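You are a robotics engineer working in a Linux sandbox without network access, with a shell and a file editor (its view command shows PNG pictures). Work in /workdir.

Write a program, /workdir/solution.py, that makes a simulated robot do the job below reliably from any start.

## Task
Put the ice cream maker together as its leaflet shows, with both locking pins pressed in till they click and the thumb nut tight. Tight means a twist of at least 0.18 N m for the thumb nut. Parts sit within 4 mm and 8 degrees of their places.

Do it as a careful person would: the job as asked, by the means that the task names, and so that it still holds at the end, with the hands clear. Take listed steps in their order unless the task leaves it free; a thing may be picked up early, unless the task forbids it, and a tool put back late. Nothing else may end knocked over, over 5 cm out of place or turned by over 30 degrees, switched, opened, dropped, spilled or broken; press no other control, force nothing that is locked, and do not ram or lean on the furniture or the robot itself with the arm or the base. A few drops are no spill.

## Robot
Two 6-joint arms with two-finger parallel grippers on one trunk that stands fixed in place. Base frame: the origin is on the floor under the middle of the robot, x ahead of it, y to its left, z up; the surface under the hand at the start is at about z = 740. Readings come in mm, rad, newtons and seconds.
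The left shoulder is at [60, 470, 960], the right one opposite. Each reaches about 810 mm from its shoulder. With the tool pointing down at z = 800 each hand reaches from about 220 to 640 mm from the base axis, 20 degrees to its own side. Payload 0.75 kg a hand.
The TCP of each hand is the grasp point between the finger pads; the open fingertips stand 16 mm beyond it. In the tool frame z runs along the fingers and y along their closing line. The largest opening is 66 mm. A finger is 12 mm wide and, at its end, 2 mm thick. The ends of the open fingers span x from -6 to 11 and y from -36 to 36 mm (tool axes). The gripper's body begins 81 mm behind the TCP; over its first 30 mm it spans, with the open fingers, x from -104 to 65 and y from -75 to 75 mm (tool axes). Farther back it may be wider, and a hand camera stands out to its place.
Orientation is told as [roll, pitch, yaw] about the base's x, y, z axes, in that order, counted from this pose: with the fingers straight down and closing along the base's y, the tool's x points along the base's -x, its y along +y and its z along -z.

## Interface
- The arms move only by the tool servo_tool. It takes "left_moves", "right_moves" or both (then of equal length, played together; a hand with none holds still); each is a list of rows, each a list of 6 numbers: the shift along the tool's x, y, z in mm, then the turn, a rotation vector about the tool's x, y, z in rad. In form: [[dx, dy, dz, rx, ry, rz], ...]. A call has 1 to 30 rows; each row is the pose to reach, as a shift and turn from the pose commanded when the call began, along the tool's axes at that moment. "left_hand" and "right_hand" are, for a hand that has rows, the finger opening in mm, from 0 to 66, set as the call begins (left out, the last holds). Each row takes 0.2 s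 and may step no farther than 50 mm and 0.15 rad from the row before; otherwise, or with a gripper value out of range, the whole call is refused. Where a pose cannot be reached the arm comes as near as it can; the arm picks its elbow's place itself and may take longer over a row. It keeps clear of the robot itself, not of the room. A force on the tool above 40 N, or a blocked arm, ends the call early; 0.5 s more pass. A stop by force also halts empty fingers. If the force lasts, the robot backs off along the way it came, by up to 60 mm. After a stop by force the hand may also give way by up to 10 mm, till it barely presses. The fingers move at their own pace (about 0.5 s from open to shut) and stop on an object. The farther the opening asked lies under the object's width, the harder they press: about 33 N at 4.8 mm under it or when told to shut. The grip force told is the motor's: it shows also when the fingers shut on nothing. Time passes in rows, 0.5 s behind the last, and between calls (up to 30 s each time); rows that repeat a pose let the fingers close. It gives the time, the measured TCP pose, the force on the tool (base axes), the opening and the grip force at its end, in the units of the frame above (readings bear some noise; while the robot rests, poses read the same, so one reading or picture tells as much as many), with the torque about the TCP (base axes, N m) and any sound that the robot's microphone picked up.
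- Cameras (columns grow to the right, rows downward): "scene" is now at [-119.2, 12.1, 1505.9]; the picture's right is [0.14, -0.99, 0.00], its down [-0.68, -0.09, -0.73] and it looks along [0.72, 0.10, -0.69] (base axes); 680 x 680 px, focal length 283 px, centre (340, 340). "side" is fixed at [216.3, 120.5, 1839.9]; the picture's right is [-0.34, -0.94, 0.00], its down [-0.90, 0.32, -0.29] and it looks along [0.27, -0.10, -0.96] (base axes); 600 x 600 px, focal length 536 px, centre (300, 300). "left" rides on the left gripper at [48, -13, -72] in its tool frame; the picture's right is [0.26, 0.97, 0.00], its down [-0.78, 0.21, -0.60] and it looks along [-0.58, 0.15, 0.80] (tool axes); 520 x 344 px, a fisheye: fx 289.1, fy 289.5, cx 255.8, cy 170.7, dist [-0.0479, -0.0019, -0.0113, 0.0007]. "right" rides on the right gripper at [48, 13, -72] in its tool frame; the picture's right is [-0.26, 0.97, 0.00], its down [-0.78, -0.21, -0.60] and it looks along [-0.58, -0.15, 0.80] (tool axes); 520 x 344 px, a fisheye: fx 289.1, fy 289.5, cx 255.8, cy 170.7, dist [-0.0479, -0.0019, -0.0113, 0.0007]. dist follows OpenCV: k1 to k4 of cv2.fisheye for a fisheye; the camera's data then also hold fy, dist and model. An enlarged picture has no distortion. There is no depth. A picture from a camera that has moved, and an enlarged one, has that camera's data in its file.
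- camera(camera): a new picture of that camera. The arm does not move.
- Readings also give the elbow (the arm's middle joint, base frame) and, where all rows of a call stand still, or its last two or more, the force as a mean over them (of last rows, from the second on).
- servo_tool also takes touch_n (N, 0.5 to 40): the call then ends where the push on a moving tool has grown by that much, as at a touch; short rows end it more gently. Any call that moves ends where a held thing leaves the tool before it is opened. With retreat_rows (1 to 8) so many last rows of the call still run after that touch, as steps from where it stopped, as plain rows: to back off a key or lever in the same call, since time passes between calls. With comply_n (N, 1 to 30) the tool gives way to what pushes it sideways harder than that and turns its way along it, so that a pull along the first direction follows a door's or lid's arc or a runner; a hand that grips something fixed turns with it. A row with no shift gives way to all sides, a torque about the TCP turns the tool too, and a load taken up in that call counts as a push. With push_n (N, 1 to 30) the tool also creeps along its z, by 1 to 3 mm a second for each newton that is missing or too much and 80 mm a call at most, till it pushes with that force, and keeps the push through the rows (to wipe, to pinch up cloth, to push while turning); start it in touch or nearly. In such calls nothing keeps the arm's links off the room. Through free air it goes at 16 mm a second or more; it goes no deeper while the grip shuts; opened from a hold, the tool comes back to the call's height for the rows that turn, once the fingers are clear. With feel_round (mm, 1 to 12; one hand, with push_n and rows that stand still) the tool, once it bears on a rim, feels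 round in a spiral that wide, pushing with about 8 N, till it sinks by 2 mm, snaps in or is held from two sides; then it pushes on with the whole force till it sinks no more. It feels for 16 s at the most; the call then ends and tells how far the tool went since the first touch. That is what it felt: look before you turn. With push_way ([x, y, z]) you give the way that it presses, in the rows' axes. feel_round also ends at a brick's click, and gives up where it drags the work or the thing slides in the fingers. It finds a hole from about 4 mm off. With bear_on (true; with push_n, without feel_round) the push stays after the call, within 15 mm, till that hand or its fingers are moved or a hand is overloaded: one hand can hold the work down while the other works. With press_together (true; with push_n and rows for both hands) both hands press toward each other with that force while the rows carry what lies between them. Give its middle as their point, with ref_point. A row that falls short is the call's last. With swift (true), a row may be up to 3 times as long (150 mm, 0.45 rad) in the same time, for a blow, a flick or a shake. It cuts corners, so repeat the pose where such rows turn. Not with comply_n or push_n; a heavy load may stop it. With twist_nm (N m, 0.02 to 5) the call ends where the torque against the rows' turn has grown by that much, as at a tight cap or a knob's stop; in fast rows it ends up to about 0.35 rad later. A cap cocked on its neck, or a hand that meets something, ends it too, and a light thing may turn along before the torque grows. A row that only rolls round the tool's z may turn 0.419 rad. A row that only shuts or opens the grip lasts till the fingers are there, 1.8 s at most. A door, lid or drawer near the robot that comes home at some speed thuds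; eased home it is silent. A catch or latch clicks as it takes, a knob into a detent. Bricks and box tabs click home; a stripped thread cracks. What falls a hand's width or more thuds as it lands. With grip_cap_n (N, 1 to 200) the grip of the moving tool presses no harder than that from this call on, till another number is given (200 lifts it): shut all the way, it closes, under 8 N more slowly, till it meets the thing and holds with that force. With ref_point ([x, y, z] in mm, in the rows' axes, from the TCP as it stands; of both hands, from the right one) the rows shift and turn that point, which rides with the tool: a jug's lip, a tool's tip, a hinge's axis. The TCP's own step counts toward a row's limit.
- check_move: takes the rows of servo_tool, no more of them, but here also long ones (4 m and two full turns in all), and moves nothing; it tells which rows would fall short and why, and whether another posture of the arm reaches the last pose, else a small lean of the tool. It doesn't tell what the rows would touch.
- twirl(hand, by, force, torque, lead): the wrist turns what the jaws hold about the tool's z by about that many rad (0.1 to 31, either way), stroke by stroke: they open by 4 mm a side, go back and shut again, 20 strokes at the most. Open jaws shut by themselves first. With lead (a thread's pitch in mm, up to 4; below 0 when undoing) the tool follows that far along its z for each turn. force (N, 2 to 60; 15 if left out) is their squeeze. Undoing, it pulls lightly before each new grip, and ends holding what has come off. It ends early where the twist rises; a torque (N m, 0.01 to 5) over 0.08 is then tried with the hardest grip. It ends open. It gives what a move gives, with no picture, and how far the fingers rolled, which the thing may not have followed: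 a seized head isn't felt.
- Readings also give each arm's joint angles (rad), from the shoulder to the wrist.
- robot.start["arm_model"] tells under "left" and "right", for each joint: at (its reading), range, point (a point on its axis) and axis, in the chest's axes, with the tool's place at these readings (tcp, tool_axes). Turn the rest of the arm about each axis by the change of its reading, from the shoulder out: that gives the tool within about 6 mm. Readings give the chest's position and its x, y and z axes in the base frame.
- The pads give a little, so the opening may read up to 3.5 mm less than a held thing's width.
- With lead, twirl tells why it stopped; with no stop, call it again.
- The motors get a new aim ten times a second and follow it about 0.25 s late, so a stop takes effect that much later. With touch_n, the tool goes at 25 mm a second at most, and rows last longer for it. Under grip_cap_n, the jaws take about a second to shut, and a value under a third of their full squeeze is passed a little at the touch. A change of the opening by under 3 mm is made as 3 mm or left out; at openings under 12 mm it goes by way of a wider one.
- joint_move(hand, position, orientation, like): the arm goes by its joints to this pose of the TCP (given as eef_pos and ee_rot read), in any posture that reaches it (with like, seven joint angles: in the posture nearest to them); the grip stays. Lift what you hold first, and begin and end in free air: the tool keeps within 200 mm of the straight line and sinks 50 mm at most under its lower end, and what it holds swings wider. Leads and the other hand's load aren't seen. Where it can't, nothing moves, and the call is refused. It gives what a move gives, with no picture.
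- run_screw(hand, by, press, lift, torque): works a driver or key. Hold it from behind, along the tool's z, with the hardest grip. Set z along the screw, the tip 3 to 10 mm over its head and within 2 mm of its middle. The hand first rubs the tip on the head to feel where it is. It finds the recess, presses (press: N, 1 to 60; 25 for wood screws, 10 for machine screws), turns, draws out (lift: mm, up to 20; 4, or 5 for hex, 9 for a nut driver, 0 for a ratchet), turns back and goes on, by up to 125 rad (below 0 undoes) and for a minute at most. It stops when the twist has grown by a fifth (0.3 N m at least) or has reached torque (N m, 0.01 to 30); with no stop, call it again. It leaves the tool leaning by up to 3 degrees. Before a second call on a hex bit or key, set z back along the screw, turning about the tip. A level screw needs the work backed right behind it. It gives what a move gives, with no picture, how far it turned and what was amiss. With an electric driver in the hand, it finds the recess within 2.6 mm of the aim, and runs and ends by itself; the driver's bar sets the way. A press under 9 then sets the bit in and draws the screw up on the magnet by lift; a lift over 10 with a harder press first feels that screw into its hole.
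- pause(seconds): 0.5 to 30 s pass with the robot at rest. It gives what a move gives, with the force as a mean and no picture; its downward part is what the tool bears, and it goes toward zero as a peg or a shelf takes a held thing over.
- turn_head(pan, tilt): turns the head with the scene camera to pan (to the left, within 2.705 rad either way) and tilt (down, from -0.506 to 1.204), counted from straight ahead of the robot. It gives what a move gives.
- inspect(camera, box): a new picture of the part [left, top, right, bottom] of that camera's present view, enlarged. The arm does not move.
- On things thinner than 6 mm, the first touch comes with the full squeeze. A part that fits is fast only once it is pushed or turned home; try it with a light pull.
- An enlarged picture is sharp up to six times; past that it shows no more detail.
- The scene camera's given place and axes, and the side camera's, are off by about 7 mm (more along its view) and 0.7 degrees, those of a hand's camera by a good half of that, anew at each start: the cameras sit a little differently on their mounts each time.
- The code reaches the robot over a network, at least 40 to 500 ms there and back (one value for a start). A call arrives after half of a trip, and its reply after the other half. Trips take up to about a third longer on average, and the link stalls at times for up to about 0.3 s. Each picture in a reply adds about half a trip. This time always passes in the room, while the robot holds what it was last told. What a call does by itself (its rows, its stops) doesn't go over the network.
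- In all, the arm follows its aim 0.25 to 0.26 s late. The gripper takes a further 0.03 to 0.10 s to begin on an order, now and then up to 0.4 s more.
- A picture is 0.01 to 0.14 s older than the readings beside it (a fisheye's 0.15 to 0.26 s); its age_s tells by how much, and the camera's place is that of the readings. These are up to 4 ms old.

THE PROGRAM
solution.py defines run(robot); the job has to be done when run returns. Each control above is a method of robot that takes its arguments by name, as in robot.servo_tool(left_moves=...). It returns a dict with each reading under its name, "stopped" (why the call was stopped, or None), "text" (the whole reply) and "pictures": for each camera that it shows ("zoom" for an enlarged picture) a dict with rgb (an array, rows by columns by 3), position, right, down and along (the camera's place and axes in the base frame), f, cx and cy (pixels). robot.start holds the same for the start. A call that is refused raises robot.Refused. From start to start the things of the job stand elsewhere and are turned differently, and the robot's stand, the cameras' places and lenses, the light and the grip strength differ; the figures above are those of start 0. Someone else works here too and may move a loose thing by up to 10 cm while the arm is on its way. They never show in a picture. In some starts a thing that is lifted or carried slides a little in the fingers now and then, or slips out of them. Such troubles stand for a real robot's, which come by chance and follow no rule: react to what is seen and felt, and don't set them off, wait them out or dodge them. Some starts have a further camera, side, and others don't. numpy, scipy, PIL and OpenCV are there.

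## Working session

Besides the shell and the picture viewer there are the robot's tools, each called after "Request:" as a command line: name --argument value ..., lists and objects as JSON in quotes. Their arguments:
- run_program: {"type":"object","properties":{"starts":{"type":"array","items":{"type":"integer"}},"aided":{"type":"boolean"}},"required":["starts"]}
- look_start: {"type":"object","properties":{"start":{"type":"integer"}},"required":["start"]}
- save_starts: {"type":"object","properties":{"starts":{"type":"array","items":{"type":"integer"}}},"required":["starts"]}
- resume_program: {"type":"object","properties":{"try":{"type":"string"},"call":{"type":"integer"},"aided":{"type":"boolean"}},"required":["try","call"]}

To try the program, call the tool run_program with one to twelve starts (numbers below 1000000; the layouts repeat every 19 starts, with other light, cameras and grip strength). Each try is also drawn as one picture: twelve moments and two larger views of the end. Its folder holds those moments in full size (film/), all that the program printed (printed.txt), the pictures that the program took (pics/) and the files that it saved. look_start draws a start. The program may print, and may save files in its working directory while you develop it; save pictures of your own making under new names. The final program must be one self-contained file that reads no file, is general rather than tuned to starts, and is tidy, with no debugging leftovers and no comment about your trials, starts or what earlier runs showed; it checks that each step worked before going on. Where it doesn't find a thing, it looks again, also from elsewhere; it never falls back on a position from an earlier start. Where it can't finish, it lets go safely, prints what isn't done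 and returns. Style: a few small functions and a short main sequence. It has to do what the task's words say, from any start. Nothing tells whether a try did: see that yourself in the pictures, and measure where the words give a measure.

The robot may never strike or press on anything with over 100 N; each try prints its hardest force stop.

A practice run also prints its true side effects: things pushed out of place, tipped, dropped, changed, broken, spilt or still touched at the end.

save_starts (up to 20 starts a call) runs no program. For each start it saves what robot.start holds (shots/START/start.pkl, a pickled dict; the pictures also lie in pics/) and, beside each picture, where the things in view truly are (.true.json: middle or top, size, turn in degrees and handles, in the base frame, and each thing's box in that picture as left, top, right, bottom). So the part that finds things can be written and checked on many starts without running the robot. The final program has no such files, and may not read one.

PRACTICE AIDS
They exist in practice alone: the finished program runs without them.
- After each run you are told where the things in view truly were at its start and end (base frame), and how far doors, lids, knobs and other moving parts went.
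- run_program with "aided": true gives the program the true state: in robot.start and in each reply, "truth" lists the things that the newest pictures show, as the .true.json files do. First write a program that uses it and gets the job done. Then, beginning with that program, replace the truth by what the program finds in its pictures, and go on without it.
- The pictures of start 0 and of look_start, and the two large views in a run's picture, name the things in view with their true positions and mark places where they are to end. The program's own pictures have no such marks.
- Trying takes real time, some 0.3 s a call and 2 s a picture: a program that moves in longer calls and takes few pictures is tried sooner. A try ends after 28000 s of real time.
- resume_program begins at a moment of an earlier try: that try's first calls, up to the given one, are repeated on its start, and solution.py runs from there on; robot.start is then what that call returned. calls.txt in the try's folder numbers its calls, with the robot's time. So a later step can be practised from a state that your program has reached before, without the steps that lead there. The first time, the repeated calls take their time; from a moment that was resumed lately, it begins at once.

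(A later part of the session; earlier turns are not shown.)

```bash
cd /workdir && cat src/e_arm.py && cat e6.py && cat e1.py && cat tools/dev.py
```

```text
# ---------------------------------------------------------------- arms

UPPER, LOWER, WRIST, BEND = 305.85, 300, 199.8, 0.19596
LOWEST = np.array([-2.2, -1.7, 0.5, -2.3, 0.3, -2.95])
HIGHEST = np.array([2.2, 1.2, 2.8, 2.3, 2.1, 2.95])
DOWN = turn(Y, np.pi)
ROLL = np.eye(6)[5]
SAG = np.array([0, 0.02, 0.3, 0, 0, 0]) * DEG
LAGS = np.array([[-0.19, -0.2, -0.26, -0.2, -0.3, -0.2], [0.19, 1.8, 0.75, 0.3, 0.58, 0.33]]) * DEG
STIFFNESS = 1000 * np.array([300, 280, 550, 300, 400, 50])


def orientation(angles):
    return exp(np.r_[0, 0, 0, Rotation.from_euler("xyz", angles).as_rotvec()]) @ DOWN


def strain(joints):
    """A cost for joint angles near their limits, and a prohibitive one beyond them."""
    room = np.minimum(joints - LOWEST, HIGHEST - joints)
    return (np.exp(-np.maximum(room, 0) / [0.1, 0.1, 0.25, 0.3, 0.2, 0.1]) + 100 * (room < 0)).sum(-1)


def line(start, end, step):
    """Poses on the straight way to the end, at most this far apart."""
    change = log(inv(start) @ end)
    count = int(max(norm(change[:3]), 250 * norm(change[3:])) / step) + 1
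    return start @ exp(np.outer(np.arange(1, count + 1) / count, change))


class Arm:
    """One arm: its kinematics with the estimated errors of its joints, and its moves."""

    def __init__(self, robot, belief, name):
        self.robot, self.belief, self.name = robot, belief, name
        self.side = 1 if name == "left" else -1
        self.shoulder = shift(60, 470 * self.side, 960)
        self.errors = np.r_[np.zeros(6), SAG]
        self.slot = belief.enrol(self, np.array([1, 1, 1.5, 2, 2, 2.5, 0, 0.05, 0.1, 0.3, 0.3, 0]) * DEG)
        self.hand = Body(belief, name, PALM, self)
        self.fingers = [Body(belief, "finger", shape, self.hand) for shape in FINGERS]
        self.joints, self.lags = np.zeros(6), LAGS.copy()
        self.load, self.unloaded_lags, self.clicked = None, None, False
        self.read(robot.start)
        self.command = self.joints
        self.mount = inv(self.chain(self.joints)[-1]) @ given_pose(robot.start["pictures"][name])
        self.camera = Body(belief, name, None, self.hand, self.mount, spread(3.5, 0.35))

    def chain(self, joints):
        """The poses of the six joints and of the tool."""
        base, lift, elbow, twist, wrist, roll = np.moveaxis(joints, -1, 0)
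        poses = [self.shoulder @ turn(Z, base)]
        for step in (turn(Y, lift + BEND), shift(z=UPPER) @ turn(Y, elbow - BEND), shift(z=LOWER) @ turn(Z, twist),
                     turn(Y, wrist), turn(Z, roll), shift(z=WRIST)):
            poses.append(poses[-1] @ step)
        return np.array(poses)

    def solve(self, poses):
        """The joint angles for tool poses; those out of reach get a stretched elbow."""
        wrist = at(inv(self.shoulder) @ poses, [0, 0, -WRIST])
        x, y, z = np.moveaxis(wrist, -1, 0)
        elbow = np.arccos(np.clip((x * x + y * y + z * z - UPPER ** 2 - LOWER ** 2) / (2 * UPPER * LOWER), -1, 1))
        lift = np.arctan2(np.hypot(x, y), z) - np.arctan2(LOWER * np.sin(elbow), UPPER + LOWER * np.cos(elbow))
        base = np.arctan2(y, x)
        rest = turn(Y, -lift - elbow) @ turn(Z, -base) @ poses
        return np.stack([base, lift - BEND, elbow + BEND, np.arctan2(rest[..., Y, Z], rest[..., X, Z]),
                         np.arccos(np.clip(rest[..., Z, Z], -1, 1)), np.arctan2(rest[..., Z, Y], -rest[..., Z, X])], -1)

    def axes(self, joints):
        """For each joint, the small change of the tool's pose that turning it makes."""
        poses = self.chain(joints)[:6]
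        axes = poses[range(6), :3, [Z, Y, Y, Z, Y, Z]]
        return np.c_[np.cross(poses[:, :3, 3], axes), axes].T

    def torques(self, joints):
        """Roughly what the arm's weight puts on each joint, in N m."""
        poses, axes = self.chain(joints), self.axes(joints)
        masses = ((2, 0.8, poses[2, :3, 3]), (3, 0.6, poses[3, :3, 3]), (6, 0.65, at(poses[6], [0, 0, -105])))
        return sum(-0.00981 * kg * (np.arange(6) < carriers) * (axes[Z] + np.cross(axes[3:].T, place)[:, Z])
                   for carriers, kg, place in masses)

    def error(self, joints):
        return self.errors[:6] + self.errors[6:] * self.torques(joints)

    @property
    def pose(self):
        return self.chain(self.joints + self.error(self.joints))[-1]

    def slopes(self):
        slopes, axes = np.zeros((6, len(self.belief.cover))), self.axes(self.joints + self.error(self.joints))
        slopes[:, self.slot] = np.c_[axes, axes * self.torques(self.joints)]
        return slopes

    def correct(self, change):
        self.errors = self.errors + change

    def read(self, reply):
        """Takes in the readings after a move. What the joints' errors leave unexplained changes with it."""
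        joints = self.solve(shift(*reply[self.name + "_eef_pos"]) @ orientation(reply[self.name + "_ee_rot"]))
        share = np.exp(-norm(joints - self.joints) / 0.6 - 0.03)
        self.hand.local = exp(share * log(self.hand.local))
        self.hand.fade(share)
        self.hand.loosen(spread(0.7, 0.15) * np.sqrt(1 - share ** 2))
        self.joints, self.opening = joints, reply[self.name + "_gripper_width"]
        for side, finger in zip((-1, 1), self.fingers):
            finger.put(self.hand.pose @ shift(y=side * self.opening / 2), self.hand, spread(0.25, 0.1))

    def blockers(self):
        return [(body.shape, body.pose) for body in [self.hand] + self.fingers] + [(FOREARM, self.chain(self.joints)[3])]

    def subdivide(self, path, mm, rad):
        """The path of joint angles, filled in so that no step of the tool is over these."""
        tools, finer = self.chain(path)[-1], [path[0]]
        for start, end, step in zip(path, path[1:], inv(tools[:-1]) @ tools[1:]):
            count = int(max(norm(step[:3, 3]) / mm, norm(log(step)[3:]) / rad, abs(end - start).max() / 0.2)) + 1
            finer.extend(np.linspace(start, end, count + 1)[1:])
        return path if len(finer) == len(path) else self.subdivide(np.array(finer), 1.1 * mm, 1.1 * rad)

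    def call(self, control, **arguments):
        try:
            reply = getattr(self.robot, control)(**arguments)
        except self.robot.Refused as refusal:
            raise Trouble(f"the {self.name} arm refused: {refusal}")
        self.read(reply)
        self.clicked |= "snap" in str(reply.get("heard"))
        return reply

    def play(self, rows, command, **options):
        """Plays rows of the tool that end at these joint angles."""
        reply = self.call("servo_tool", **{self.name + "_moves": rows.tolist()}, **options)
        self.command = self.joints if reply["stopped"] else command
        if reply["stopped"]:
            raise Trouble(f"the {self.name} arm stopped: {reply['stopped']}")
        return reply

    def send(self, commands, opening=None):
        """Commands these joint angles in turn."""
        commands = self.subdivide(np.vstack([self.command, commands]), 40, 0.12)[1:]
        options = {} if opening is None else {self.name + "_hand": float(opening)}
        while len(commands):
            rows = np.array([log(pose) for pose in inv(self.chain(self.command)[-1]) @ self.chain(commands[:30])[-1]])
            count = 1 + np.argmax(np.r_[norm(np.diff(rows[:, 3:], axis=0), axis=1), 1] > 0.149)
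            reply, commands = self.play(rows[:count], commands[count - 1], **options), commands[count:]
        return reply

    def move(self, path, opening=None, learn=0.6):
        """Takes the joints along a path. Each is commanded ahead by the lag that friction gives it,
        and left slack at the end. In free air, a share of what they miss by is learnt as lag."""
        slack, half = self.lags.mean(0), (self.lags[0] - self.lags[1]) / 2
        reached, way, commands = self.joints, np.zeros(6), []
        for joints in path:
            moves = abs(joints - reached) > 0.03 * DEG
            way = np.where(moves, np.sign(joints - reached), way)
            if not commands and len(path) > 1:
                commands.append(reached - slack - way * half)
            reached = np.where(moves, joints, reached)
            commands.append(reached - slack - way * half)
        reply = self.send(commands + commands[-1:] * 2 + [reached - slack], opening)
        if self.load and self.opening < 1:
            raise Trouble(f"the {self.load.name} has slipped out")
        shares = np.where([way > 0, way < 0], 1, 0.6) * abs(way)
        self.lags += learn * shares * np.clip(self.joints - reached, -2 * DEG, 2 * DEG)
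        return reply

    def joints_for(self, pose):
        """The readings at which the hand truly has this pose."""
        joints = self.solve(pose @ inv(self.hand.local))
        return joints - self.error(joints)

    def go(self, pose, step=12, opening=None, learn=0.4):
        return self.move([self.joints_for(each) for each in line(self.hand.pose, pose, step)], opening, learn)

    def home_in(self, pose):
        """Goes to a pose again and again till the hand is near enough."""
        for limit in (1.8, 1.6, 1.8, 2.2, 2.6, 3.5):
            if norm((self.hand.pose - pose)[:3, 3]) < limit:
                return
            self.go(pose, 7, learn=0.5)
        raise Trouble(f"the {self.name} hand does not get to its place")

    def grip(self, opening):
        return self.send([self.command] * 3, opening)

    def roll(self, angle):
        """Turns the last joint alone to this angle. Gives the twist against it at the end, in N m."""
        calls = 1 + int(abs(angle - self.command[5]) / 2.8)
        by = (angle - self.command[5]) / calls
        shares = np.r_[np.linspace(0, 1, 2 + int(abs(by) / 0.3))[1:], 1, 1]
        for _ in range(calls):
            reply = self.play(np.outer(shares, by * ROLL), self.command + by * ROLL)
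        return -self.chain(self.joints)[-1][:3, Z] @ reply[self.name + "_ft_torque"]

    def press(self, end, tip):
        """Presses ever harder with a point of the hand, straight down towards the end pose, till something
        snaps in. Each joint is commanded beyond by what it gives way, so that nothing pushes sideways."""
        trim = np.zeros(6)
        for force in range(6, 64, 3):
            point = at(self.hand.pose, tip)
            aim = self.joints_for(shift(z=point[Z] - at(end, tip)[Z]) @ end)
            axes = self.axes(aim)
            gives = -force * (axes[Z] + np.cross(axes[3:].T, point)[:, Z]) / STIFFNESS
            trim += 0.5 * (aim - self.joints) * (force > 6)
            if not self.clicked:
                self.send([aim - self.lags.mean(0) + gives + trim] * 4)

    def rest_pose(self):
        return shift(300, 560 * self.side, 1080) @ DOWN

    def parked(self):
        return norm((self.hand.pose - self.rest_pose())[:3, 3]) < 50

    def reset(self):
        """Goes to rest by the joints, which also makes the commanded pose known."""
        pose = self.rest_pose()
        self.call("joint_move", hand=self.name, position=pose[:3, 3].tolist(), orientation=[0, 0, 0])
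        self.command, self.lags = self.solve(pose), LAGS.copy()


def show(b,t):
    b.robot.inspect(camera='scene',box=[290,400,410,520]);T={x['name']:x for x in b.robot.truth}
    try:
        n,d,c,u=(T[k] for k in('thumb nut','dasher','hand crank','ice cream tub'))
        note('S',t,'nut-d %d crank-d %d tilt %d dasher %d tub %d z %d'%((n['yaw']-d['yaw'])%360,(c['yaw']-d['yaw']+45)%90-45,c['tilt'],d['yaw'],u['yaw'],n['centre'][2]))
    except KeyError: note('S',t,list(T))
def bear(arm,aim,force):
    point=arm.hand.pose[:3,3];axes=arm.axes(aim)
    gives=-force*(axes[Z]+np.cross(axes[3:].T,point)[:,Z])/STIFFNESS
    c=aim-arm.lags.mean(0)+gives;c[5]=arm.command[5]
    return arm.send([c]*4)
@guarded
def run(robot):
    b=resume('032_start133/ck_14_577.pkl',robot);arm,holder=b.arms;nut,=b.fitted(NUT)
    job=Insertion(b,arm,nut,nut.parent,nut.parent.pose@shift(z=NUT_SEAT))
    hold_crank(b,holder);b.travel(arm,over_nut(job,50),35);job.look();show(b,'held')
    for height in (25,12,5): arm.go(over_nut(job,height),8,learn=0.7)
    done=0
    for k in range(14):
        arm.roll(-SWING);arm.home_in(over_nut(job));arm.grip(0);aim=arm.joints;bear(arm,aim,24)
        if k<5: t=arm.roll(SWING);show(b,'stroke %d twist %.2f z %.1f'%(k,t,arm.hand.pose[2,3]))
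        else:
            if k==5: checkpoint('near',b)
            t=n=0
            while arm.command[5]<SWING-.2 and t<.42 and n<8:
                t=arm.roll(arm.command[5]+(.5 if t<.12 and not done else .15));n+=t>.12
                if t>.09 or arm.command[5]>SWING-.2: show(b,'at %.1f twist %.2f z %.1f w %.1f'%(arm.command[5],t,arm.hand.pose[2,3],arm.opening))
            done+=t>.2
        bear(arm,aim,0);arm.grip(35);show(b,'open')
        if done>4: break
    arm.go(arm.hand.pose @ shift(z=-STAND_OFF));withdraw(holder);show(b,'end')
@guarded
def run(robot):
    go_on(Bench(robot))
# ---- development hooks
import pickle as _pk, time as _time, io as _io, os as _os, traceback as _tb
np.set_printoptions(precision=2,suppress=True,linewidth=200)
_T0=_time.time();_LOG=open('log.txt','w');_N={'call':0,'pic':0,'clock':0};_REC=[];_TRU={};_TN={TUB:'ice cream tub',CAN:'cream can',PACK:'ice pack',DASHER:'dasher',LID:'cream can lid',BAR:'cross bar',PIN:'locking pin',CRANK:'hand crank',NUT:'thumb nut',PACK_TRAY:'ice pack tray',CAN_TRAY:'cream can tray'};_TR=[]
def note(*a,show=False):
    s=' '.join('%.2f'%x if isinstance(x,(float,np.floating)) else str(x) for x in a)
    _LOG.write('[%d %.0f %.0f] %s\n'%(_N['call'],_N['clock'],_time.time()-_T0,s));_LOG.flush()
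    if show: print(s)
def d6(T): return log(T)*[1,1,1,57.3,57.3,57.3]
class Spy:
    def __init__(s,r): s.r=r;s.start=r.start;s.Refused=r.Refused;s.truth=r.start.get('truth')
    def __getattr__(s,k):
        def f(**kw):
            r=getattr(s.r,k)(**kw);_N['call']+=1;_N['clock']=r.get('clock',_N['clock'])
            if 'truth' in r: s.truth=r['truth'];_TRU.update({n:[(t.get('centre'),t.get('yaw'),t.get('tilt')) for t in r['truth'] if t['name']==n] for n in {t['name'] for t in r['truth']}})
            if k=='inspect': _N['pic']+=1
            q=dict(r);q['pictures']={n:{**p,'rgb':cv2.imencode('.png',p['rgb'])[1]} for n,p in r.get('pictures',{}).items()};_REC.append((k,kw,q))
            if r.get('stopped') or k not in('servo_tool','inspect','joint_move') or any(w in r['text'] for w in('heard',)):
                note('TEXT',k,[l for l in r['text'].split('\n') if not l.startswith(('left_','right_','chest','head','clock','truth'))][:6])
            return r
        return f
_track=Bench.track
def _t(self,view,body,*a):
    p0=inv(view.pose)@body.pose;q=_track(self,view,body,*a)
    if q is not None:
        p=inv(view.pose)@body.pose;c=shift(*body.shape.middle)
        note('  pic',view.n,view.camera.name,'f%d'%view.focus,body.name,float(q),d6(inv(p0@c)@p@c).round(1))
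        B=[(x.shape,inv(view.pose)@x.pose) for x in self.parts if x is not body]+[b for b in view.blockers if b[0] is not body.shape]
        E=view.visible_edges(body.shape,p,B,400);_TR.append((view.n,view.camera.name,_SN[body.shape],q,p,[(_SN[a],c) for a,c in B]))
        for u in view.pixels(outline(E,p)[0])[0] if len(E) else []: cv2.circle(view.im,tuple(int(x) for x in u*8),7,(0,255,0) if q>GOOD_FIT else (255,0,255),-1,cv2.LINE_AA,3)
    cv2.imwrite('v%03d.jpg'%view.n,view.im[...,::-1],[1,90]);return q
Bench.track=_t
_look=Bench.look
def _l(self,*a,**k):
    v=_look(self,*a,**k);v.n=_N['pic'];v.im=v.rgb.copy();return v
Bench.look=_l
_move=Arm.move
def _m(self,path,*a,**k):
    r=_move(self,path,*a,**k);T=self.chain(path[-1])[-1];H=self.chain(self.joints)[-1]
    note('  move',self.name,len(path),self.hand.pose[:3,3].round(),'err',(H-T)[:3,3].round(1),'w',self.opening);return r
Arm.move=_m
_grip=Arm.grip
def _g(self,o):
    r=_grip(self,o);note('grip',self.name,o,self.opening,r[self.name+'_grip_force'],r[self.name+'_ft_force']);return r
Arm.grip=_g
_detect=detect
def detect(views,shape,*a):
    t=_time.time();p,s=_detect(views,shape,*a);note('detect',NAMES[shape],len(views),float(s),at(p,shape.middle).round(),'tilt',round(np.degrees(np.arccos(min(1,p[2,2])))),'%.1fs'%(_time.time()-t));return p,s
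_plan=Plan.__init__
def _pl(s,bench,arm,part,goals,rise,*a):
    t=_time.time();_plan(s,bench,arm,part,goals,rise,*a);g=s.grasp
    note('plan',arm.name,part.name,part.pose[:3,3].round(),'cost',float(s.cost),'w',g.width,g.opening,'pitch',round(np.degrees(np.arccos(-g.pose[2,2]))),'q',arm.solve(part.pose@g.pose).round(1),arm.solve(s.goal@g.pose).round(1),'%.1fs'%(_time.time()-t))
Plan.__init__=_pl
_roll=Arm.roll
def _r(s,a):
    r=_roll(s,a);note('  roll',float(a),float(r),s.joints[5],s.opening,s.hand.pose[:3,3].round(1));return r
Arm.roll=_r
def _wrap(cls,name,post):
    f=getattr(cls,name)
    def g(self,*a,**k):
        try: r=f(self,*a,**k)
        except Trouble as t: note('TROUBLE in',name,t);raise
        post(self,r,a);return r
    setattr(cls,name,g)
def _true(p):
    c=_TRU.get(_TN[p.shape]);m=at(p.pose,p.shape.middle)
    if not c: return ''
    x=min(c,key=lambda x:norm(m-x[0]));return 'TRUE %s est-true %s'%(x,(m-x[0]).round(1))
_sight=sight
def sight(b,plan,r):
    _sight(b,plan,r);note('SIGHT',plan.part.name,'tilt',round(np.degrees(np.arccos(min(1,plan.part.pose[2,2])))),_true(plan.part))
_fish=fish_out
def fish_out(*a): note('FISH OUT',show=True);return _fish(*a)
def _off(s): return d6(inv(s.base.pose@s.seat)@s.part.pose).round(1)
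_wrap(Insertion,'look',lambda s,r,a:note('LOOK',s.part.name,_off(s),'base',d6(inv(s.bench.parts[0].pose)@s.base.pose if s.base.parent else s.base.pose).round(1),'hand',d6(inv(DOWN)@s.part.local).round(1) if s.arm.load else '',_true(s.part)))
_wrap(Insertion,'aim',lambda s,r,a:note('AIM',s.part.name,a,_off(s)))
_wrap(Insertion,'sink',lambda s,r,a:note('SINK',s.part.name,a,r,_off(s)))
_wrap(Insertion,'rub',lambda s,r,a:note('RUB',s.part.name,a,r,_off(s)))
_wrap(Insertion,'settle',lambda s,r,a:note('SEATED',s.part.name,_off(s)))
_TI=Trouble.__init__
def _ti(s,*a): note('Trouble:',*a);_TI(s,*a)
Trouble.__init__=_ti
_SH={k:v for k,v in list(globals().items()) if isinstance(v,Shape)};_SH.update(F0=FINGERS[0],F1=FINGERS[1])
_SN={v:k for k,v in _SH.items()}
class _P(_pk.Pickler):
    def persistent_id(s,o):
        if isinstance(o,Spy): return 'robot'
        if isinstance(o,Shape): return [k for k,v in _SH.items() if v is o][0]
        if isinstance(o,type) and globals().get(o.__name__) is o: return 'class '+o.__name__
def checkpoint(name,state):
    with open('ck_%s.pkl'%name,'wb') as f: _P(f,2).dump(state)
    note('CHECKPOINT',name,'call',_N['call']+_N.get('base',0))
def restore(path,robot):
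    class U(_pk.Unpickler):
        def persistent_load(s,k): return robot if k=='robot' else globals()[k[6:]] if k.startswith('class ') else _SH[k]
    robot.start=_pk.load(open(_os.path.dirname(path)+'/rec.pkl','rb'))[0]
    tag='CHECKPOINT '+_os.path.basename(path)[3:-4]+' ';_N['base']=int([l for l in open(_os.path.dirname(path)+'/log.txt') if tag in l][0].split()[-1])
    return U(open(path,'rb')).load()
def txt(r): return [l[:400] for l in r['text'].split('\n') if not l.startswith(('left','right_','right j','chest','head','truth','clock'))]
def tru(robot,name): return [(t['centre'],t['yaw'],t['tilt']) for t in robot.truth or [] if t['name']==name]
def one(b,shape): return [p for p in b.parts if p.shape is shape][0]
def guarded(main):
    def run(robot):
        robot=Spy(robot);t=_time.time()
        try: main(robot)
        except Exception: note(_tb.format_exc()[-500:],show=True)
        note('calls',_N['call'],'pics',_N['pic'],'clock',_N['clock'],'real %.0f'%(_time.time()-t),show=True)
        _pk.dump((robot.start,_REC),open('rec.pkl','wb'));_pk.dump(_TR,open('tracks.pkl','wb'))
    return run
_undone=undone;_draw=draw_near;_recover=recover;_put=put_aside
def draw_near(b):
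    n=sum(p.parent is not None for p in b.parts)+len(b.locked);checkpoint('%d_%d'%(n,_N['call']+_N.get('base',0)),b);_draw(b)
def recover(b):
    print('  at call',_N['call']+_N.get('base',0));checkpoint('trouble_%d'%(_N['call']+_N.get('base',0)),b);_recover(b)
def put_aside(b,arm,g): note('PUT ASIDE',arm.load.name,show=True);_put(b,arm,g)
def go_on(bench,most=6):
    for _ in range(most):
        try: return assemble(bench)
        except Trouble as trouble:
            print("Trying again:", trouble);recover(bench)
    print("Not fitted:", ", ".join(undone(bench)))
def resume(name,robot):
    b=restore('/workdir/runs/'+name,robot)
    for k,v in dict(locked=[],missed=[],last_seen={}).items(): b.__dict__.setdefault(k,v)
    for a in b.arms: a.__dict__.setdefault('clicked',False)
    return b
```

```bash
cd /workdir && cat src/g_steps.py
```

```text
# ---------------------------------------------------------------- taking hold

STAND_OFF = 50
FINGERTIPS = np.vstack([finger.skin[finger.skin[:, Z] > 3] + [0, side / 100, 0] for side, finger in zip((-1, 1), FINGERS)])
ROUND, SQUARE = turn(Z, circle(24)), turn(Z, circle(4))


class Grasp:
    """A way to hold a part: the hand's pose on it, its width there, the play for the open fingers, a cost."""

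    def __init__(self, pose, width, play, cost):
        self.pose, self.width, self.opening, self.cost = pose, width, min(66, width + 2 * play), cost


def grasps(point, width, yaws, pitches=range(-56, 57, 8), plays=(8, 4), cost=0, pad=PAD):
    """The grasps at a point, turned about the part's axis and leaning about the closing line."""
    return [Grasp(turn(Z, yaw) @ shift(*point) @ turn(Y, pitch * DEG) @ turn(Z, flip) @ DOWN @ inv(pad),
                  width, play, cost + 2 * (pitch / max(pitches)) ** 2 + 2 / play)
            for yaw in yaws for pitch in pitches for flip in circle(2) for play in plays]


GRASPS = {
    TUB: grasps([HOLE_X, 0, 143], 47.5, circle(2), plays=[9]),
    CAN: grasps([0, 34.8, 100], 2.4, circle(24), plays=[8]),
    PACK: grasps([0, 0, 114], 20, [0]) + grasps([0, 0, 112], 46, [np.pi / 2], cost=0.5),
    DASHER: grasps([0, 0, 132], 11.6, circle(24) / 2, plays=[9]),
    LID: grasps([0, 0, 17.5], 29.5, circle(12) / 2, plays=[8]),
    BAR: grasps([0, 0, 8.5], 34.8, [0]),
    PIN: grasps([0, 0, 33.5], 20.4, circle(24) / 2, range(-90, 91, 10), (5, 2.5), -0.5, shift(3.5, 0, 11)),
    CRANK: grasps([8, 0, 8.5], 19.4, [0]),
    NUT: grasps([0, 0, 11], 26.4, circle(24) / 2, range(-48, 49, 8), (7, 3.5), pad=shift(1.5, 0, 10)),
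}
BY_FACES = shift(11, 0, 34) @ turn(X, np.pi / 2) @ turn(Y, -np.pi / 2) @ ENDS @ inv(PAD)
RACK_PICKS = [Grasp(turn(Z, lean * DEG) @ pose, 15.5, 3.2, lean ** 2 / 50) for lean in range(-10, 11, 5) for pose in BY_FACES]
PIN_PICKS = [Grasp(each @ pose, 15.5, 1.5, 6) for each in ROUND for pose in BY_FACES]
for height in (7, 13, 19):
    PIN_PICKS += grasps([0, 0, height], 8, circle(24) / 2, (-100, -80, 80, 100), [5], 0, shift(4, 0, 12.5))
PRESSES = [Grasp(each @ shift(z=42) @ turn(Y, pitch * DEG) @ DOWN @ shift(-TIP[2 if pitch < 0 else 1], 0, -TIP[0]),
                 0, 0, (pitch / 15) ** 2) for each in ROUND for pitch in (-25, -15, 15, 25)]
FORKS = [Grasp(shift(57.4, 0, 32) @ turn(Z, yaw * DEG) @ turn(Y, 80 * DEG) @ each @ DOWN @ inv(PAD), 22.4, 8, (yaw / 40) ** 2)
         for yaw in range(-40, 41, 10) for each in ENDS]


def fingertips(openings):
    return FINGERTIPS + np.sign(FINGERTIPS) * [0, 0.5, 0] * openings[..., None, None]


def tightness(room):
    """A cost for little room."""
    return 2 * np.exp(-np.maximum(room, 0) / 2) + 5 * np.maximum(-room, 0)


def reach_costs(arm, hands, rise):
    """What it costs the arm to bring the hand to these poses along its axis, and up or down by rise."""
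    poses = hands, hands @ shift(z=-STAND_OFF), shift(z=rise) @ hands
    return np.max([strain(arm.solve(each) - arm.errors[:6]) for each in poses], 0)


def room_cost(bench, hand, opening, rise, skip):
    poses = np.array([hand, hand @ shift(z=-12), hand @ shift(z=-30), shift(z=rise) @ hand])
    return tightness(bench.clearance(poses, *gripper_points(opening), skip).min())


class Plan:
    """The cheapest grasp of a part and goal pose for it, and their cost. Grasps like failed ones cost more."""

    def __init__(self, bench, arm, part, goals, rise, options=None):
        options = options or GRASPS[part.shape]
        poses = np.array([grasp.pose for grasp in options])
        takes, puts = part.pose @ poses, goals[:, None] @ poses
        costs = reach_costs(arm, takes, min(rise, 40)) + [grasp.cost for grasp in options]
        costs += 8 * np.maximum(0, -(poses @ arm.mount)[:, Z, Z] - 0.82)
        costs += sum(4 * (norm(at(takes - missed, [0, 0, -40]), axis=1) < 12) for missed in bench.missed)
        costs = costs + reach_costs(arm, puts, rise) + 0.05 * abs(arm.solve(puts)[..., 5] - arm.solve(takes)[:, 5])
        opened, shut = fingertips(np.array([[grasp.opening, grasp.width] for grasp in options]).T)
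        tips = tightness(np.minimum(bench.clearance(takes, opened, 0), bench.clearance(takes, shut, 0, part)))
        costs, checked, self.cost, self.arm, self.part = costs + tips, set(), np.inf, arm, part
        for _ in range(1200):
            goal, k = np.unravel_index(costs.argmin(), costs.shape)
            if costs[goal, k] > 0.9 * self.cost:
                break
            if k not in checked:
                checked.add(k)
                costs[:, k] += max(0, room_cost(bench, takes[k], options[k].opening, min(rise, 40), None) - tips[k])
            if costs[goal, k] < self.cost:
                cost = costs[goal, k] + room_cost(bench, puts[goal, k], options[k].width + 8, rise, part)
                if cost < self.cost:
                    self.cost, self.grasp, self.goal = cost, options[k], goals[goal]
                costs[goal, k] = np.inf

    def hand_at(self, distance):
        return self.part.pose @ self.grasp.pose @ shift(z=-distance)


def cheapest(plans):
    plan = min(plans, key=lambda plan: plan.cost)
    if plan.cost > 100:
        raise Trouble(f"the {plan.part.name} is out of reach")
    return plan


def sight(bench, plan, radius):
    """Makes sure that the hand's camera shows the part about where it is thought to be."""
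    part = plan.part
    points = np.r_[at(part.pose, part.shape.skin), around(at(part.pose, part.shape.middle), radius)]
    landmarks = [thing for thing in bench.loose(*ON_TABLE) if thing is not part and apart(thing.pose, part.pose) < 180]
    if bench.watch([plan.arm.camera], landmarks + [part], points, 0.25)[-1] < GOOD_FIT:
        if part.shape not in ON_TABLE and part.parent is None:
            bench.forget(part)
        raise Trouble(f"the {part.name} is not where it was")


def stand_off(bench, plan):
    """Brings the open hand before a part and looks at it. Tells whether it was close to where it was expected."""
    bench.make_way(plan.arm)
    hand = plan.hand_at(STAND_OFF)
    bench.travel(plan.arm, hand, plan.grasp.opening)
    expected = at(plan.part.pose, plan.part.shape.skin)
    sight(bench, plan, 45)
    return norm(at(plan.part.pose, plan.part.shape.skin) - expected, axis=1).max() < 5


def close_in(bench, plan):
    """Brings the open fingers round the part."""
    arm = plan.arm
    arm.go(plan.hand_at(22))
    sight(bench, plan, 30)
    bench.missed.append(plan.hand_at(0))
    arm.home_in(plan.hand_at(0))


def clasp(plan):
    """Closes the hand on the part."""
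    arm, part = plan.arm, plan.part
    arm.grip(0)
    if arm.opening < 1 or abs(arm.opening - plan.grasp.width) > 2.5:
        raise Trouble(f"the {part.name} is not well in the hand")
    part.attach(arm.hand)
    part.loosen(spread(1.5, 3), arm.hand.pose @ PAD)
    arm.load, arm.unloaded_lags = part, arm.lags.copy()


def take(bench, plan):
    close_in(bench, plan)
    clasp(plan)
    bench.missed.pop()


def withdraw(arm):
    """Opens the hand a little and draws it back."""
    arm.go(arm.hand.pose, opening=min(66, arm.opening + 10), learn=0)
    arm.go(arm.hand.pose @ shift(z=-STAND_OFF))


def let_go(arm, parent):
    """What the hand held now rests on the parent."""
    part, arm.load, arm.lags = arm.load, None, arm.unloaded_lags
    part.attach(parent)
    withdraw(arm)


# ---------------------------------------------------------------- fitting in

class Insertion:
    """Brings a part straight down to its seat, a pose on a base."""

    def __init__(self, bench, arm, part, base, goal):
        self.bench, self.arm, self.part, self.base = bench, arm, part, base
        self.seat = inv(base.pose) @ goal

    def hand_at(self, height, aside=(0, 0)):
        return self.base.pose @ shift(*aside, height) @ self.seat @ inv(self.part.local)

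    @property
    def offset(self):
        """Where the part is from its seat, in the base's axes."""
        return (inv(self.base.pose) @ self.part.pose - self.seat)[:3, 3]

    @property
    def height(self):
        return self.offset[Z]

    def look(self, doubt=0.1):
        parts = list(dict.fromkeys([self.bench.tub, self.base, self.part]))
        points = np.r_[at(self.part.pose, self.part.shape.skin), around(self.part.pose[:3, 3], 55)]
        fits = self.bench.watch([self.arm.camera, self.bench.scene], parts, points, doubt)
        if fits[0] < GOOD_FIT:
            raise Trouble("the tub is not where it was")
        if fits[-1] < GOOD_FIT:
            if self.part is not self.arm.load:
                self.bench.forget(self.part)
            raise Trouble(f"the {self.part.name} is not where it should be")

    def hover(self, height):
        self.bench.travel(self.arm, self.hand_at(height))
        self.look(0.3)

    def aim(self, height, play):
        for _ in range(5):
            if norm(self.offset[:2]) < play and abs(self.height - height) < 2.5:
                break
            self.arm.go(self.hand_at(height), 8)

    def sink(self, end, push=5.5):
        """Goes down in short steps, unless the part bears on something. Tells whether it got to this height."""
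        height = self.height
        while end < self.height < height + push:
            height -= 3
            self.arm.go(self.hand_at(height), learn=0)
        return self.height <= end

    def rub(self, end, swing):
        """Slides the part to and fro on the rim that it bears on. Tells whether it has sunk to this height."""
        middle = np.zeros(2)
        for way in 2.4 * np.arange(8) + swing:
            if self.height > end:
                middle = np.clip(middle - 0.5 * self.offset[:2], -3, 3)
                self.arm.go(self.hand_at(self.height - 5, middle + swing * np.array([np.cos(way), np.sin(way)])), learn=0)
        return self.height <= end

    def enter(self, gate, play, depth=4):
        """Gets the part past a height at which it meets a rim, feeling round ever wider if it bears there."""
        for attempt, swing in enumerate((1.2, 2, 2.8, 3.6, 2.4)):
            if attempt or self.height > gate + 8:
                self.arm.go(self.hand_at(gate + 6), 8)
                self.look()
            self.aim(gate + 4, play)
            if self.sink(gate - depth) or self.rub(gate - depth, swing):
                return
        raise Trouble(f"the {self.part.name} does not go in")

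    def settle(self, proud=0):
        """Lowers the part till it rests, lets go, and makes sure that it sits on its seat or this much over it."""
        if self.height > 8:
            self.arm.go(self.hand_at(5), 5, learn=0)
        self.sink(-4, 4)
        let_go(self.arm, self.base)
        self.look(0.4)
        if norm(self.offset[:2]) > 3.5 + proud / 3 or self.height > 3.5 + proud or self.part.pose[Z, Z] < np.cos(12 * DEG):
            self.part.attach(None)
            raise Trouble(f"the {self.part.name} does not sit in its place")
```

```bash
cd /workdir && cat src/f_bench.py && cat src/d_belief.py
```

```text
# ---------------------------------------------------------------- finding things

GOOD_FIT = 0.5
FARTHEST = 685
PAD = shift(3, 0, 10)
LENS = [0.0007, -0.0113, -0.0019, -0.0479, 1]
WIDE = [100, 0, 420, 240]
UPRIGHT, FALLEN = [(0, 0)], [(0, 12), (90, 8)]
TILTS = {BAR: [(0, 3), (0, 15)], PIN: [(105, 6), (90, 10), (0, 8)], NUT: [(0, 2), (0, 25)]}
NAMES = {TUB: "tub", CAN: "can", PACK: "ice pack", DASHER: "dasher", LID: "lid", BAR: "cross bar", PIN: "locking pin",
         CRANK: "crank", NUT: "thumb nut", PACK_TRAY: "tray", CAN_TRAY: "tray"}
TRAYS = (PACK_TRAY, CAN_TRAY)
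ON_TABLE = (TUB, *TRAYS)


def lift_of(shape):
    """How far over the table a shape's lowest point may lie."""
    return 0 if shape in ON_TABLE else 16 if shape is BAR else 7


def resting_poses(shape, tilts, places):
    """Random poses of a shape with its middle over these places; each tilt is a mean and a deviation in degrees."""
    mean, deviation = np.transpose(tilts)[:, rng.integers(len(tilts), size=1000)]
    yaw, spin = rng.uniform(-np.pi, np.pi, 1000), rng.choice(circle(4), 1000)
    poses = turn(Z, yaw) @ turn(X, rng.normal(mean, deviation) * DEG) @ turn(Z, spin) @ shift(*-shape.middle)
    poses[:, Z, 3] -= at(poses, shape.skin)[..., Z].min(1)
    poses = np.resize(poses, (len(places), 4, 4))
    poses[:, :3, 3] += np.c_[places, TABLE + rng.uniform(-1, lift_of(shape) + 1, len(places))]
    return poses


class Evidence:
    """What one view tells for or against poses of a shape, leaving out what known things cover."""

    def __init__(self, view, shape, known):
        self.view, self.shape, self.into_view = view, shape, inv(view.pose)
        self.edges = shape.edges[np.argsort(shape.rank)[:150]]
        self.blockers = view.blockers + [(part.shape, self.into_view @ part.pose) for part in known]
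        grid = np.mgrid[2:view.size[Y]:4, 2:view.size[X]:4][::-1]
        rays = np.c_[(grid.reshape(2, -1).T - view.centre) / view.focus, np.ones(grid[0].size)]
        reach = (view.pose[Z, 3] - TABLE - 13) / np.maximum(-along(view.pose, rays)[:, 2:], 0.1)
        covers = [blocker for blocker in self.blockers if blocker[0] not in TRAYS]
        covered = view.hidden(rays * reach, covers).reshape(grid[0].shape)
        self.free = cv2.dilate(cv2.resize(covered.astype(np.uint8), view.size), np.ones((5, 5))) == 0
        self.clutter = cv2.blur((1 / (1 + (view.distances / 2) ** 2)).mean(0), (41, 41))
        size = int(3 * shape.radius * view.focus / np.median(reach))
        colours = {name: image * self.free for name, image in colour_maps(view.rgb).items() if name in shape.spots}
        self.colours = {name: image - cv2.blur(image, (size, size)) for name, image in colours.items()}

    def lookup(self, points):
        pixels, inside = self.view.pixels(points)
        column, row = np.moveaxis(np.rint(pixels).astype(int), -1, 0)
        return (row, column), inside & self.free[row, column]

    def of_colour(self, poses):
        support, poses = 0, self.into_view @ poses
        for (name, spots), weight, chance in zip(self.shape.spots.items(), (1, 0.5), (0.3, 0.15)):
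            where, free = self.lookup(at(poses, spots))
            support += weight * ((self.colours[name][where] - chance) * free).mean(1)
        return support

    def of_edges(self, poses, blur, count=150):
        agree, shown, points = self.view.agreement(self.edges[:count], self.into_view @ poses, blur)
        where, free = self.lookup(points)
        chance = 0.15 + self.clutter[where] * np.sqrt(blur / 2)
        return ((agree - chance) * shown * free).sum(1) / np.maximum(shown.sum(1), 0.4 * count)

    def of_fit(self, pose):
        """Up to 1 if the shape fits here, and below 0 if it does not; less if little of it shows."""
        pose = self.into_view @ pose
        quality = self.view.fit(self.shape, pose, np.diag(spread(1.5, 2) ** 2), self.blockers)[-1]
        if quality is None:
            return 0
        shown = self.lookup(outline(self.edges, pose)[0])[1].mean()
        return (quality - 0.55) / 0.45 * min(1, 0.2 + 1.3 * shown)


def detect(views, shape, tilts, known):
    """The pose of a shape that these views speak for most, and how much they do."""
    evidence = [Evidence(view, shape, known) for view in views]
    lift, swing = lift_of(shape), 180 / shape.radius
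    step = spread([4, 4, 3], [swing * (tilts != UPRIGHT)] * 2 + [swing])

    def likeliest(places, count):
        poses = resting_poses(shape, tilts, places)
        hints = sum(each.of_colour(poses) if shape.spots else each.of_edges(poses, 10, 30) for each in evidence)
        return poses[np.argsort(-hints)[:count]]

    def score(poses, scale):
        middles, lowest = at(poses, shape.middle), at(poses, shape.skin[::5])[..., Z].min(1)
        clash = sum(np.maximum(0, 2 - part.shape.distance(at(inv(part.pose), middles))) for part in known)
        clash += np.maximum(0, middles[:, X] - FARTHEST)
        clash += np.maximum(0, abs(lowest - TABLE - lift / 2) - lift / 2 - (10 if shape in ON_TABLE + (PIN,) else 3))
        return sum(0.6 * each.of_colour(poses) + each.of_edges(poses, max(2, 8 * scale)) for each in evidence) - 0.05 * clash

    def steps(count):
        return rng.normal(size=(count, 6)) * step @ adjoint(shift(*shape.middle)).T

    places = rng.uniform([180, -620], [FARTHEST, 620], (100000, 2))
    seen = [view.pixels(at(inv(view.pose), np.c_[places, np.full(len(places), TABLE)]))[1] for view in views]
    places = at(likeliest(places[np.any(seen, 0)], 5000), shape.middle)[:, :2]
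    results = []
    while len(places) and len(results) < 8 and not any(support > 0.4 * len(views) for _, support in results):
        pose, value = climb(score, likeliest(rng.normal(places[0], 12, (12000, 2)), 1500), steps, 8)
        results.append((pose, (value + sum(each.of_fit(pose) for each in evidence)) / 2))
        places = places[norm(places - places[0], axis=1) > 25]
    return max(results, key=lambda result: result[1])


# ---------------------------------------------------------------- the work place

ROOM = Shape([block([0, -900, 600], [1000, 900, TABLE], lines="", grain=2000),
              block([-300, -600, 600], [165, 600, 835], lines="", grain=2000),
              block([725, -330, 600], [1000, 330, 1005], lines="", grain=2000)])
BASE = Shape([tube(75, -130, 60, lines="")])
RAISE = np.array([0, -1, 0, 0, 0.8, 0])


def gripper_points(opening):
    """Points on the gripper, and the room to leave round each: the more, the farther from the tips."""
    points = np.vstack([PALM.skin] + [finger.skin + [0, side * opening / 2, 0] for side, finger in zip((-1, 1), FINGERS)])
    return points, 0.07 * (TIP[0] - points[:, Z])


class Bench:
    """The robot and the things in front of it."""

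    def __init__(self, robot):
        self.robot, self.belief, self.parts = robot, Belief(), []
        self.locked, self.missed, self.last_seen = [], [], {}
        self.arms = [Arm(robot, self.belief, name) for name in ("left", "right")]
        self.scene = Body(self.belief, "scene", None, None, given_pose(robot.start["pictures"]["scene"]), spread(7, 0.7))

    @property
    def tub(self):
        return self.parts[0]

    def loose(self, *shapes):
        return [part for part in self.parts if part.shape in shapes and part.parent is None]

    def fitted(self, shape):
        return [part for part in self.parts if part.shape is shape and part.parent in self.parts]

    def forget(self, part):
        self.parts.remove(part)
        self.last_seen[part.shape] = np.r_[part.pose[:2, 3], TABLE]

    def tilts(self, shape):
        """How a part may lean; one that has been lost may have fallen over."""
        return TILTS.get(shape, UPRIGHT) + FALLEN * (shape in self.last_seen)

    def window(self, camera, points):
        """The box in a camera's picture that holds these points."""
        lens, points = self.robot.start["pictures"][camera.name], at(inv(camera.pose), points)
        angle = np.arctan2(norm(points[:, :2], axis=1), points[:, Z]).clip(0, 1.2)
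        radius = angle * np.polyval(LENS, angle ** 2) if "dist" in lens else np.tan(angle)
        pixels = unit(points[:, :2]) * radius[:, None] * lens["f"] + [lens["cx"], lens["cy"]]
        size = np.array(lens["rgb"].shape[1::-1])
        half = np.clip(np.ptp(pixels, axis=0).max() / 2 + 5, size[X] / 12, 125 if "dist" in lens else 300)
        middle = np.clip((pixels.min(0) + pixels.max(0)) / 2, half, size - half)
        return np.r_[middle - half, middle + half].astype(int).tolist()

    def look(self, camera, points=None, keep=False):
        """A view of these points, or a wide one. One to keep stays of use after the camera has moved."""
        box = WIDE if points is None else self.window(camera, points)
        picture = self.robot.inspect(camera=camera.name, box=box)["pictures"]["zoom"]
        for arm in self.arms:
            if camera is arm.camera:
                arm.joints = arm.solve(given_pose(picture) @ inv(arm.mount))
        if keep:
            camera = Body(self.belief, camera.name, parent=camera)
            camera.attach(None)
        view = View(picture, camera)
        view.blockers = [(shape, inv(view.pose) @ pose) for arm in self.arms for shape, pose in arm.blockers()
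                         if shape in FINGERS or arm.name != camera.name]
        return view

    def track(self, view, body, slip=None):
        """Corrects the estimates by where the view shows a body. Gives the quality of the fit.

        A slip is an unseen move, as for Body.loosen, that is allowed for if it explains the view better.
        """
        expected, slopes = self.belief.relation(body, view.camera)
        cover = slopes @ self.belief.cover @ slopes.T + np.diag(spread(0.2, 0.2) ** 2)
        others = [(part.shape, inv(view.pose) @ part.pose) for part in self.parts if part is not body]
        others += [blocker for blocker in view.blockers if blocker[0] is not body.shape]
        *fit, quality = view.fit(body.shape, expected, cover, others)
        if slip and quality is not None and quality < 0.8:
            *wider, better = view.fit(body.shape, expected, cover + body.doubt(*slip), others)
            if better > max(quality + 0.12, GOOD_FIT + 0.1):
                fit, quality = wider, better
                body.loosen(*slip)
        if quality and quality > GOOD_FIT:
            self.belief.update(body, view.camera, *fit)
        return quality

    def slip(self, part):
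        """How a part may move unseen: in the fingers, on the table, or where it sits."""
        for arm in self.arms:
            if part is arm.load:
                return spread([4, 1, 4], [2, 8, 2]), arm.hand.pose @ PAD
        if part.shape in ON_TABLE:
            return spread([8, 8, 0], [0, 0, 4]), part.pose
        if part.shape is DASHER and self.fitted(BAR):
            return spread(1, [0.2, 0.2, 8]), part.pose
        if part.shape is BAR and part.parent:
            return spread([4, 3, 1], 1), part.pose
        tilt = 10 if part.shape in TILTS and not part.parent else 3
        return spread(3, [tilt, tilt, 8]), shift(*at(part.pose, part.shape.middle))

    def watch(self, cameras, parts, points, doubt=0.1):
        """Looks at these points and corrects the parts' poses. Gives each part's best fit."""
        slips = [self.slip(part) for part in parts]
        for part, (deviations, about) in zip(parts, slips):
            part.loosen((0.1 if part.shape in ON_TABLE else doubt) * deviations, about)
        views = [self.look(camera, points) for camera in cameras]
        return np.max([[self.track(view, *each) or 0 for each in zip(parts, slips)] for view in views], 0)

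    def find(self, shape, views):
        """Adds a part of this shape that the views show and that is not known yet; None if there is none."""
        pose, support = detect(views, shape, self.tilts(shape), self.parts)
        if support < 0.15 * len(views) + (0 if shape in ON_TABLE else 0.1):
            return None
        part = Body(self.belief, NAMES[shape], shape)
        self.lay(part, pose)
        self.parts.append(part)
        for view in views:
            self.track(view, part)
        return part

    def square_up(self, tray, views):
        """Turns a tray by the quarter turns that suit the views best."""
        evidence = [Evidence(view, tray.shape, [part for part in self.parts if part is not tray]) for view in views]
        best = np.argmax([sum(each.of_fit(pose) for each in evidence) for pose in tray.pose @ SQUARE])
        if best:
            self.lay(tray, tray.pose @ SQUARE[best])
            for view in views:
                self.track(view, tray)

    def relocate(self, thing):
        """Finds the tub or a tray anew if it is no longer where it was."""
        view = self.look(self.scene, around(at(thing.pose, thing.shape.middle), 240))
        if (self.track(view, thing, self.slip(thing)) or 1) < GOOD_FIT:
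            others = [part for part in self.loose(*NAMES) if part is not thing]
            pose, support = detect([view], thing.shape, UPRIGHT, others)
            if support > 0.25:
                self.lay(thing, min(pose @ ENDS[:1 + (thing is self.tub)], key=lambda each: norm(each - thing.pose)))
                self.track(view, thing)

    def lay(self, part, pose):
        """Takes a part to lie at about this pose."""
        tilt = 0.2 if self.tilts(part.shape) == UPRIGHT else 8
        if part.shape in ON_TABLE:
            pose = shift(*pose[:2, 3], TABLE) @ turn(Z, heading_of(pose))
        deviations = spread([10, 10, 0.3] if part.shape in ON_TABLE else 4, [tilt, tilt, 4])
        part.put(pose, None, deviations, shift(*at(pose, part.shape.middle)))

    def clearance(self, poses, points, margins, skip=None):
        """For each pose, the least room that these points have, riding on it, beyond their margins."""
        points = at(poses, points)
        room = ROOM.distance(points)
        things = [(part.shape, part.pose) for part in self.parts if not part.rides_on(skip)]
        for shape, pose in things + [(BASE, arm.shoulder) for arm in self.arms]:
            local = at(inv(pose), points)
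            near = ((local > shape.low - 25) & (local < shape.high + 25)).all(-1)
            room[near] = np.minimum(room[near], shape.distance(local[near]))
        return (room - margins).min(-1)

    def travel(self, arm, pose, opening=None):
        """Takes the hand to a pose by the joints, raised on the way as far as need be."""
        points, margins = gripper_points(max(arm.opening, opening or 0))
        if arm.load:
            points = np.vstack([points, at(arm.load.local, arm.load.shape.skin)])
            margins = np.r_[margins, np.zeros(len(arm.load.shape.skin))]
        start, end, best = arm.joints, arm.joints_for(pose), (np.inf, None)
        for up, down in sorted(itertools.product((0, 0.1, 0.2, 0.35, 0.55), repeat=2), key=sum):
            if up + down >= best[0]:
                break
            path = arm.subdivide(np.array([start, start + up * RAISE, end + down * RAISE, end]), 36, 0.11)
            hands = arm.chain(np.array([(path[:-1] + path[1:]) / 2, path[1:]]) + arm.error(end))[-1].reshape(-1, 4, 4)
            wanted = np.min([norm(hands[:, :3, 3] - place[:3, 3], axis=1) for place in (arm.hand.pose, pose)], 0) / 4
            lack = np.maximum(0, np.minimum(wanted, 18) - self.clearance(hands, points, margins, arm.load))
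            best = min(best, (up + down + 0.1 * lack.max(), path[1:]), key=lambda option: option[0])
        arm.move(best[1], opening, 0.7)

    def park(self, arm):
        if not arm.parked():
            self.travel(arm, arm.rest_pose())

    def make_way(self, working):
        for arm in self.arms:
            if arm is not working:
                self.park(arm)

    def nearest_arm(self, pose):
        return min(self.arms, key=lambda arm: apart(pose, arm.shoulder))

    def survey(self, arm, target, heading, distance):
        """A wide view of a point from as straight above as the arm can, the hand turned to this heading."""
        poses = exp(rng.normal(size=(3000, 6)) * spread(0, [22, 22, 6])) @ turn(Z, heading) @ DOWN
        rays = along(poses @ arm.mount, unit(np.array([0, -0.3, 1])))
        poses[:, :3, 3] = target - distance * rays - at(poses, arm.mount[:3, 3])
        costs = strain(arm.solve(poses)) + 4 * rays[:, Z] + np.maximum(0, 985 - poses[:, Z, 3]) / 5
        self.travel(arm, poses[np.argmin(costs + np.maximum(0, poses[:, X, 3] - 580) / 10)], 66)
        view = self.look(arm.camera, keep=True)
        for thing in self.loose(*ON_TABLE):
            self.track(view, thing)
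        return view


# ---------------------------------------------------------------- what is known

class Belief:
    """The joint covariance of all estimates."""

    def __init__(self):
        self.cover, self.estimates = np.zeros((0, 0)), []

    def enrol(self, estimate, deviations):
        old = len(self.cover)
        self.cover = np.pad(self.cover, (0, len(deviations)))
        self.cover[old:, old:] = np.diag(np.square(deviations))
        self.estimates.append(estimate)
        return slice(old, len(self.cover))

    def relation(self, body, camera):
        """A body's pose in another's axes, and how it changes with the estimates."""
        return inv(camera.pose) @ body.pose, adjoint(inv(body.pose)) @ (body.slopes() - camera.slopes())

    def update(self, body, camera, seen, matrix, vector):
        """Takes in a measured pose of a body, given with its information matrix and vector."""
        centred = adjoint(shift(*body.shape.middle))
        model_error = centred @ np.diag(spread(0.1, 0.1) ** 2) @ centred.T
        matrix, vector = (np.linalg.solve(np.eye(6) + matrix @ model_error, x) for x in (matrix, vector))
        done = np.zeros(len(self.cover))
        for _ in range(3):
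            expected, slopes = self.relation(body, camera)
            gain = self.cover @ slopes.T @ inv(np.eye(6) + matrix @ slopes @ self.cover @ slopes.T)
            step = gain @ (vector + matrix @ (slopes @ done - log(inv(seen) @ expected))) - done
            for estimate in self.estimates:
                estimate.correct(step[estimate.slot])
            done += step
        self.cover -= gain @ matrix @ slopes @ self.cover
        self.cover = (self.cover + self.cover.T) / 2


class Body:
    """A part, hand or camera, with an uncertain pose on its parent (None is the room)."""

    def __init__(self, belief, name, shape=None, parent=None, local=EYE, deviations=np.zeros(6)):
        self.belief, self.name, self.shape, self.parent, self.local = belief, name, shape, parent, local
        self.slot = belief.enrol(self, deviations)

    @property
    def pose(self):
        return self.parent.pose @ self.local if self.parent else self.local

    def rides_on(self, other):
        return self is other or (isinstance(self.parent, Body) and self.parent.rides_on(other))

    def slopes(self):
        """How the pose changes with the estimates, in the room's axes."""
        slopes = self.parent.slopes() if self.parent else np.zeros((6, len(self.belief.cover)))
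        slopes[:, self.slot] += adjoint(self.pose)
        return slopes

    def correct(self, change):
        self.local = self.local @ exp(change)

    def doubt(self, deviations, about=None):
        """The covariance of an unseen move that is given along the axes of the pose `about`."""
        mapping = np.eye(6) if about is None else adjoint(inv(self.pose) @ about)
        return mapping * np.square(deviations) @ mapping.T

    def loosen(self, deviations, about=None):
        self.belief.cover[self.slot, self.slot] += self.doubt(deviations, about)

    def fade(self, share):
        self.belief.cover[self.slot] *= share
        self.belief.cover[:, self.slot] *= share

    def put(self, pose, parent, deviations, about=None):
        """Starts afresh at this pose."""
        self.parent, self.local = parent, inv(parent.pose) @ pose if parent else pose
        self.fade(0)
        self.loosen(deviations, about)

    def attach(self, parent):
        """From now on it moves with this parent."""
        pose, slopes = self.pose, self.slopes() - (parent.slopes() if parent else 0)
        mapping = np.eye(len(self.belief.cover))
        mapping[self.slot] = adjoint(inv(pose)) @ slopes
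        self.belief.cover = mapping @ self.belief.cover @ mapping.T
        self.parent, self.local = parent, inv(parent.pose) @ pose if parent else pose
```

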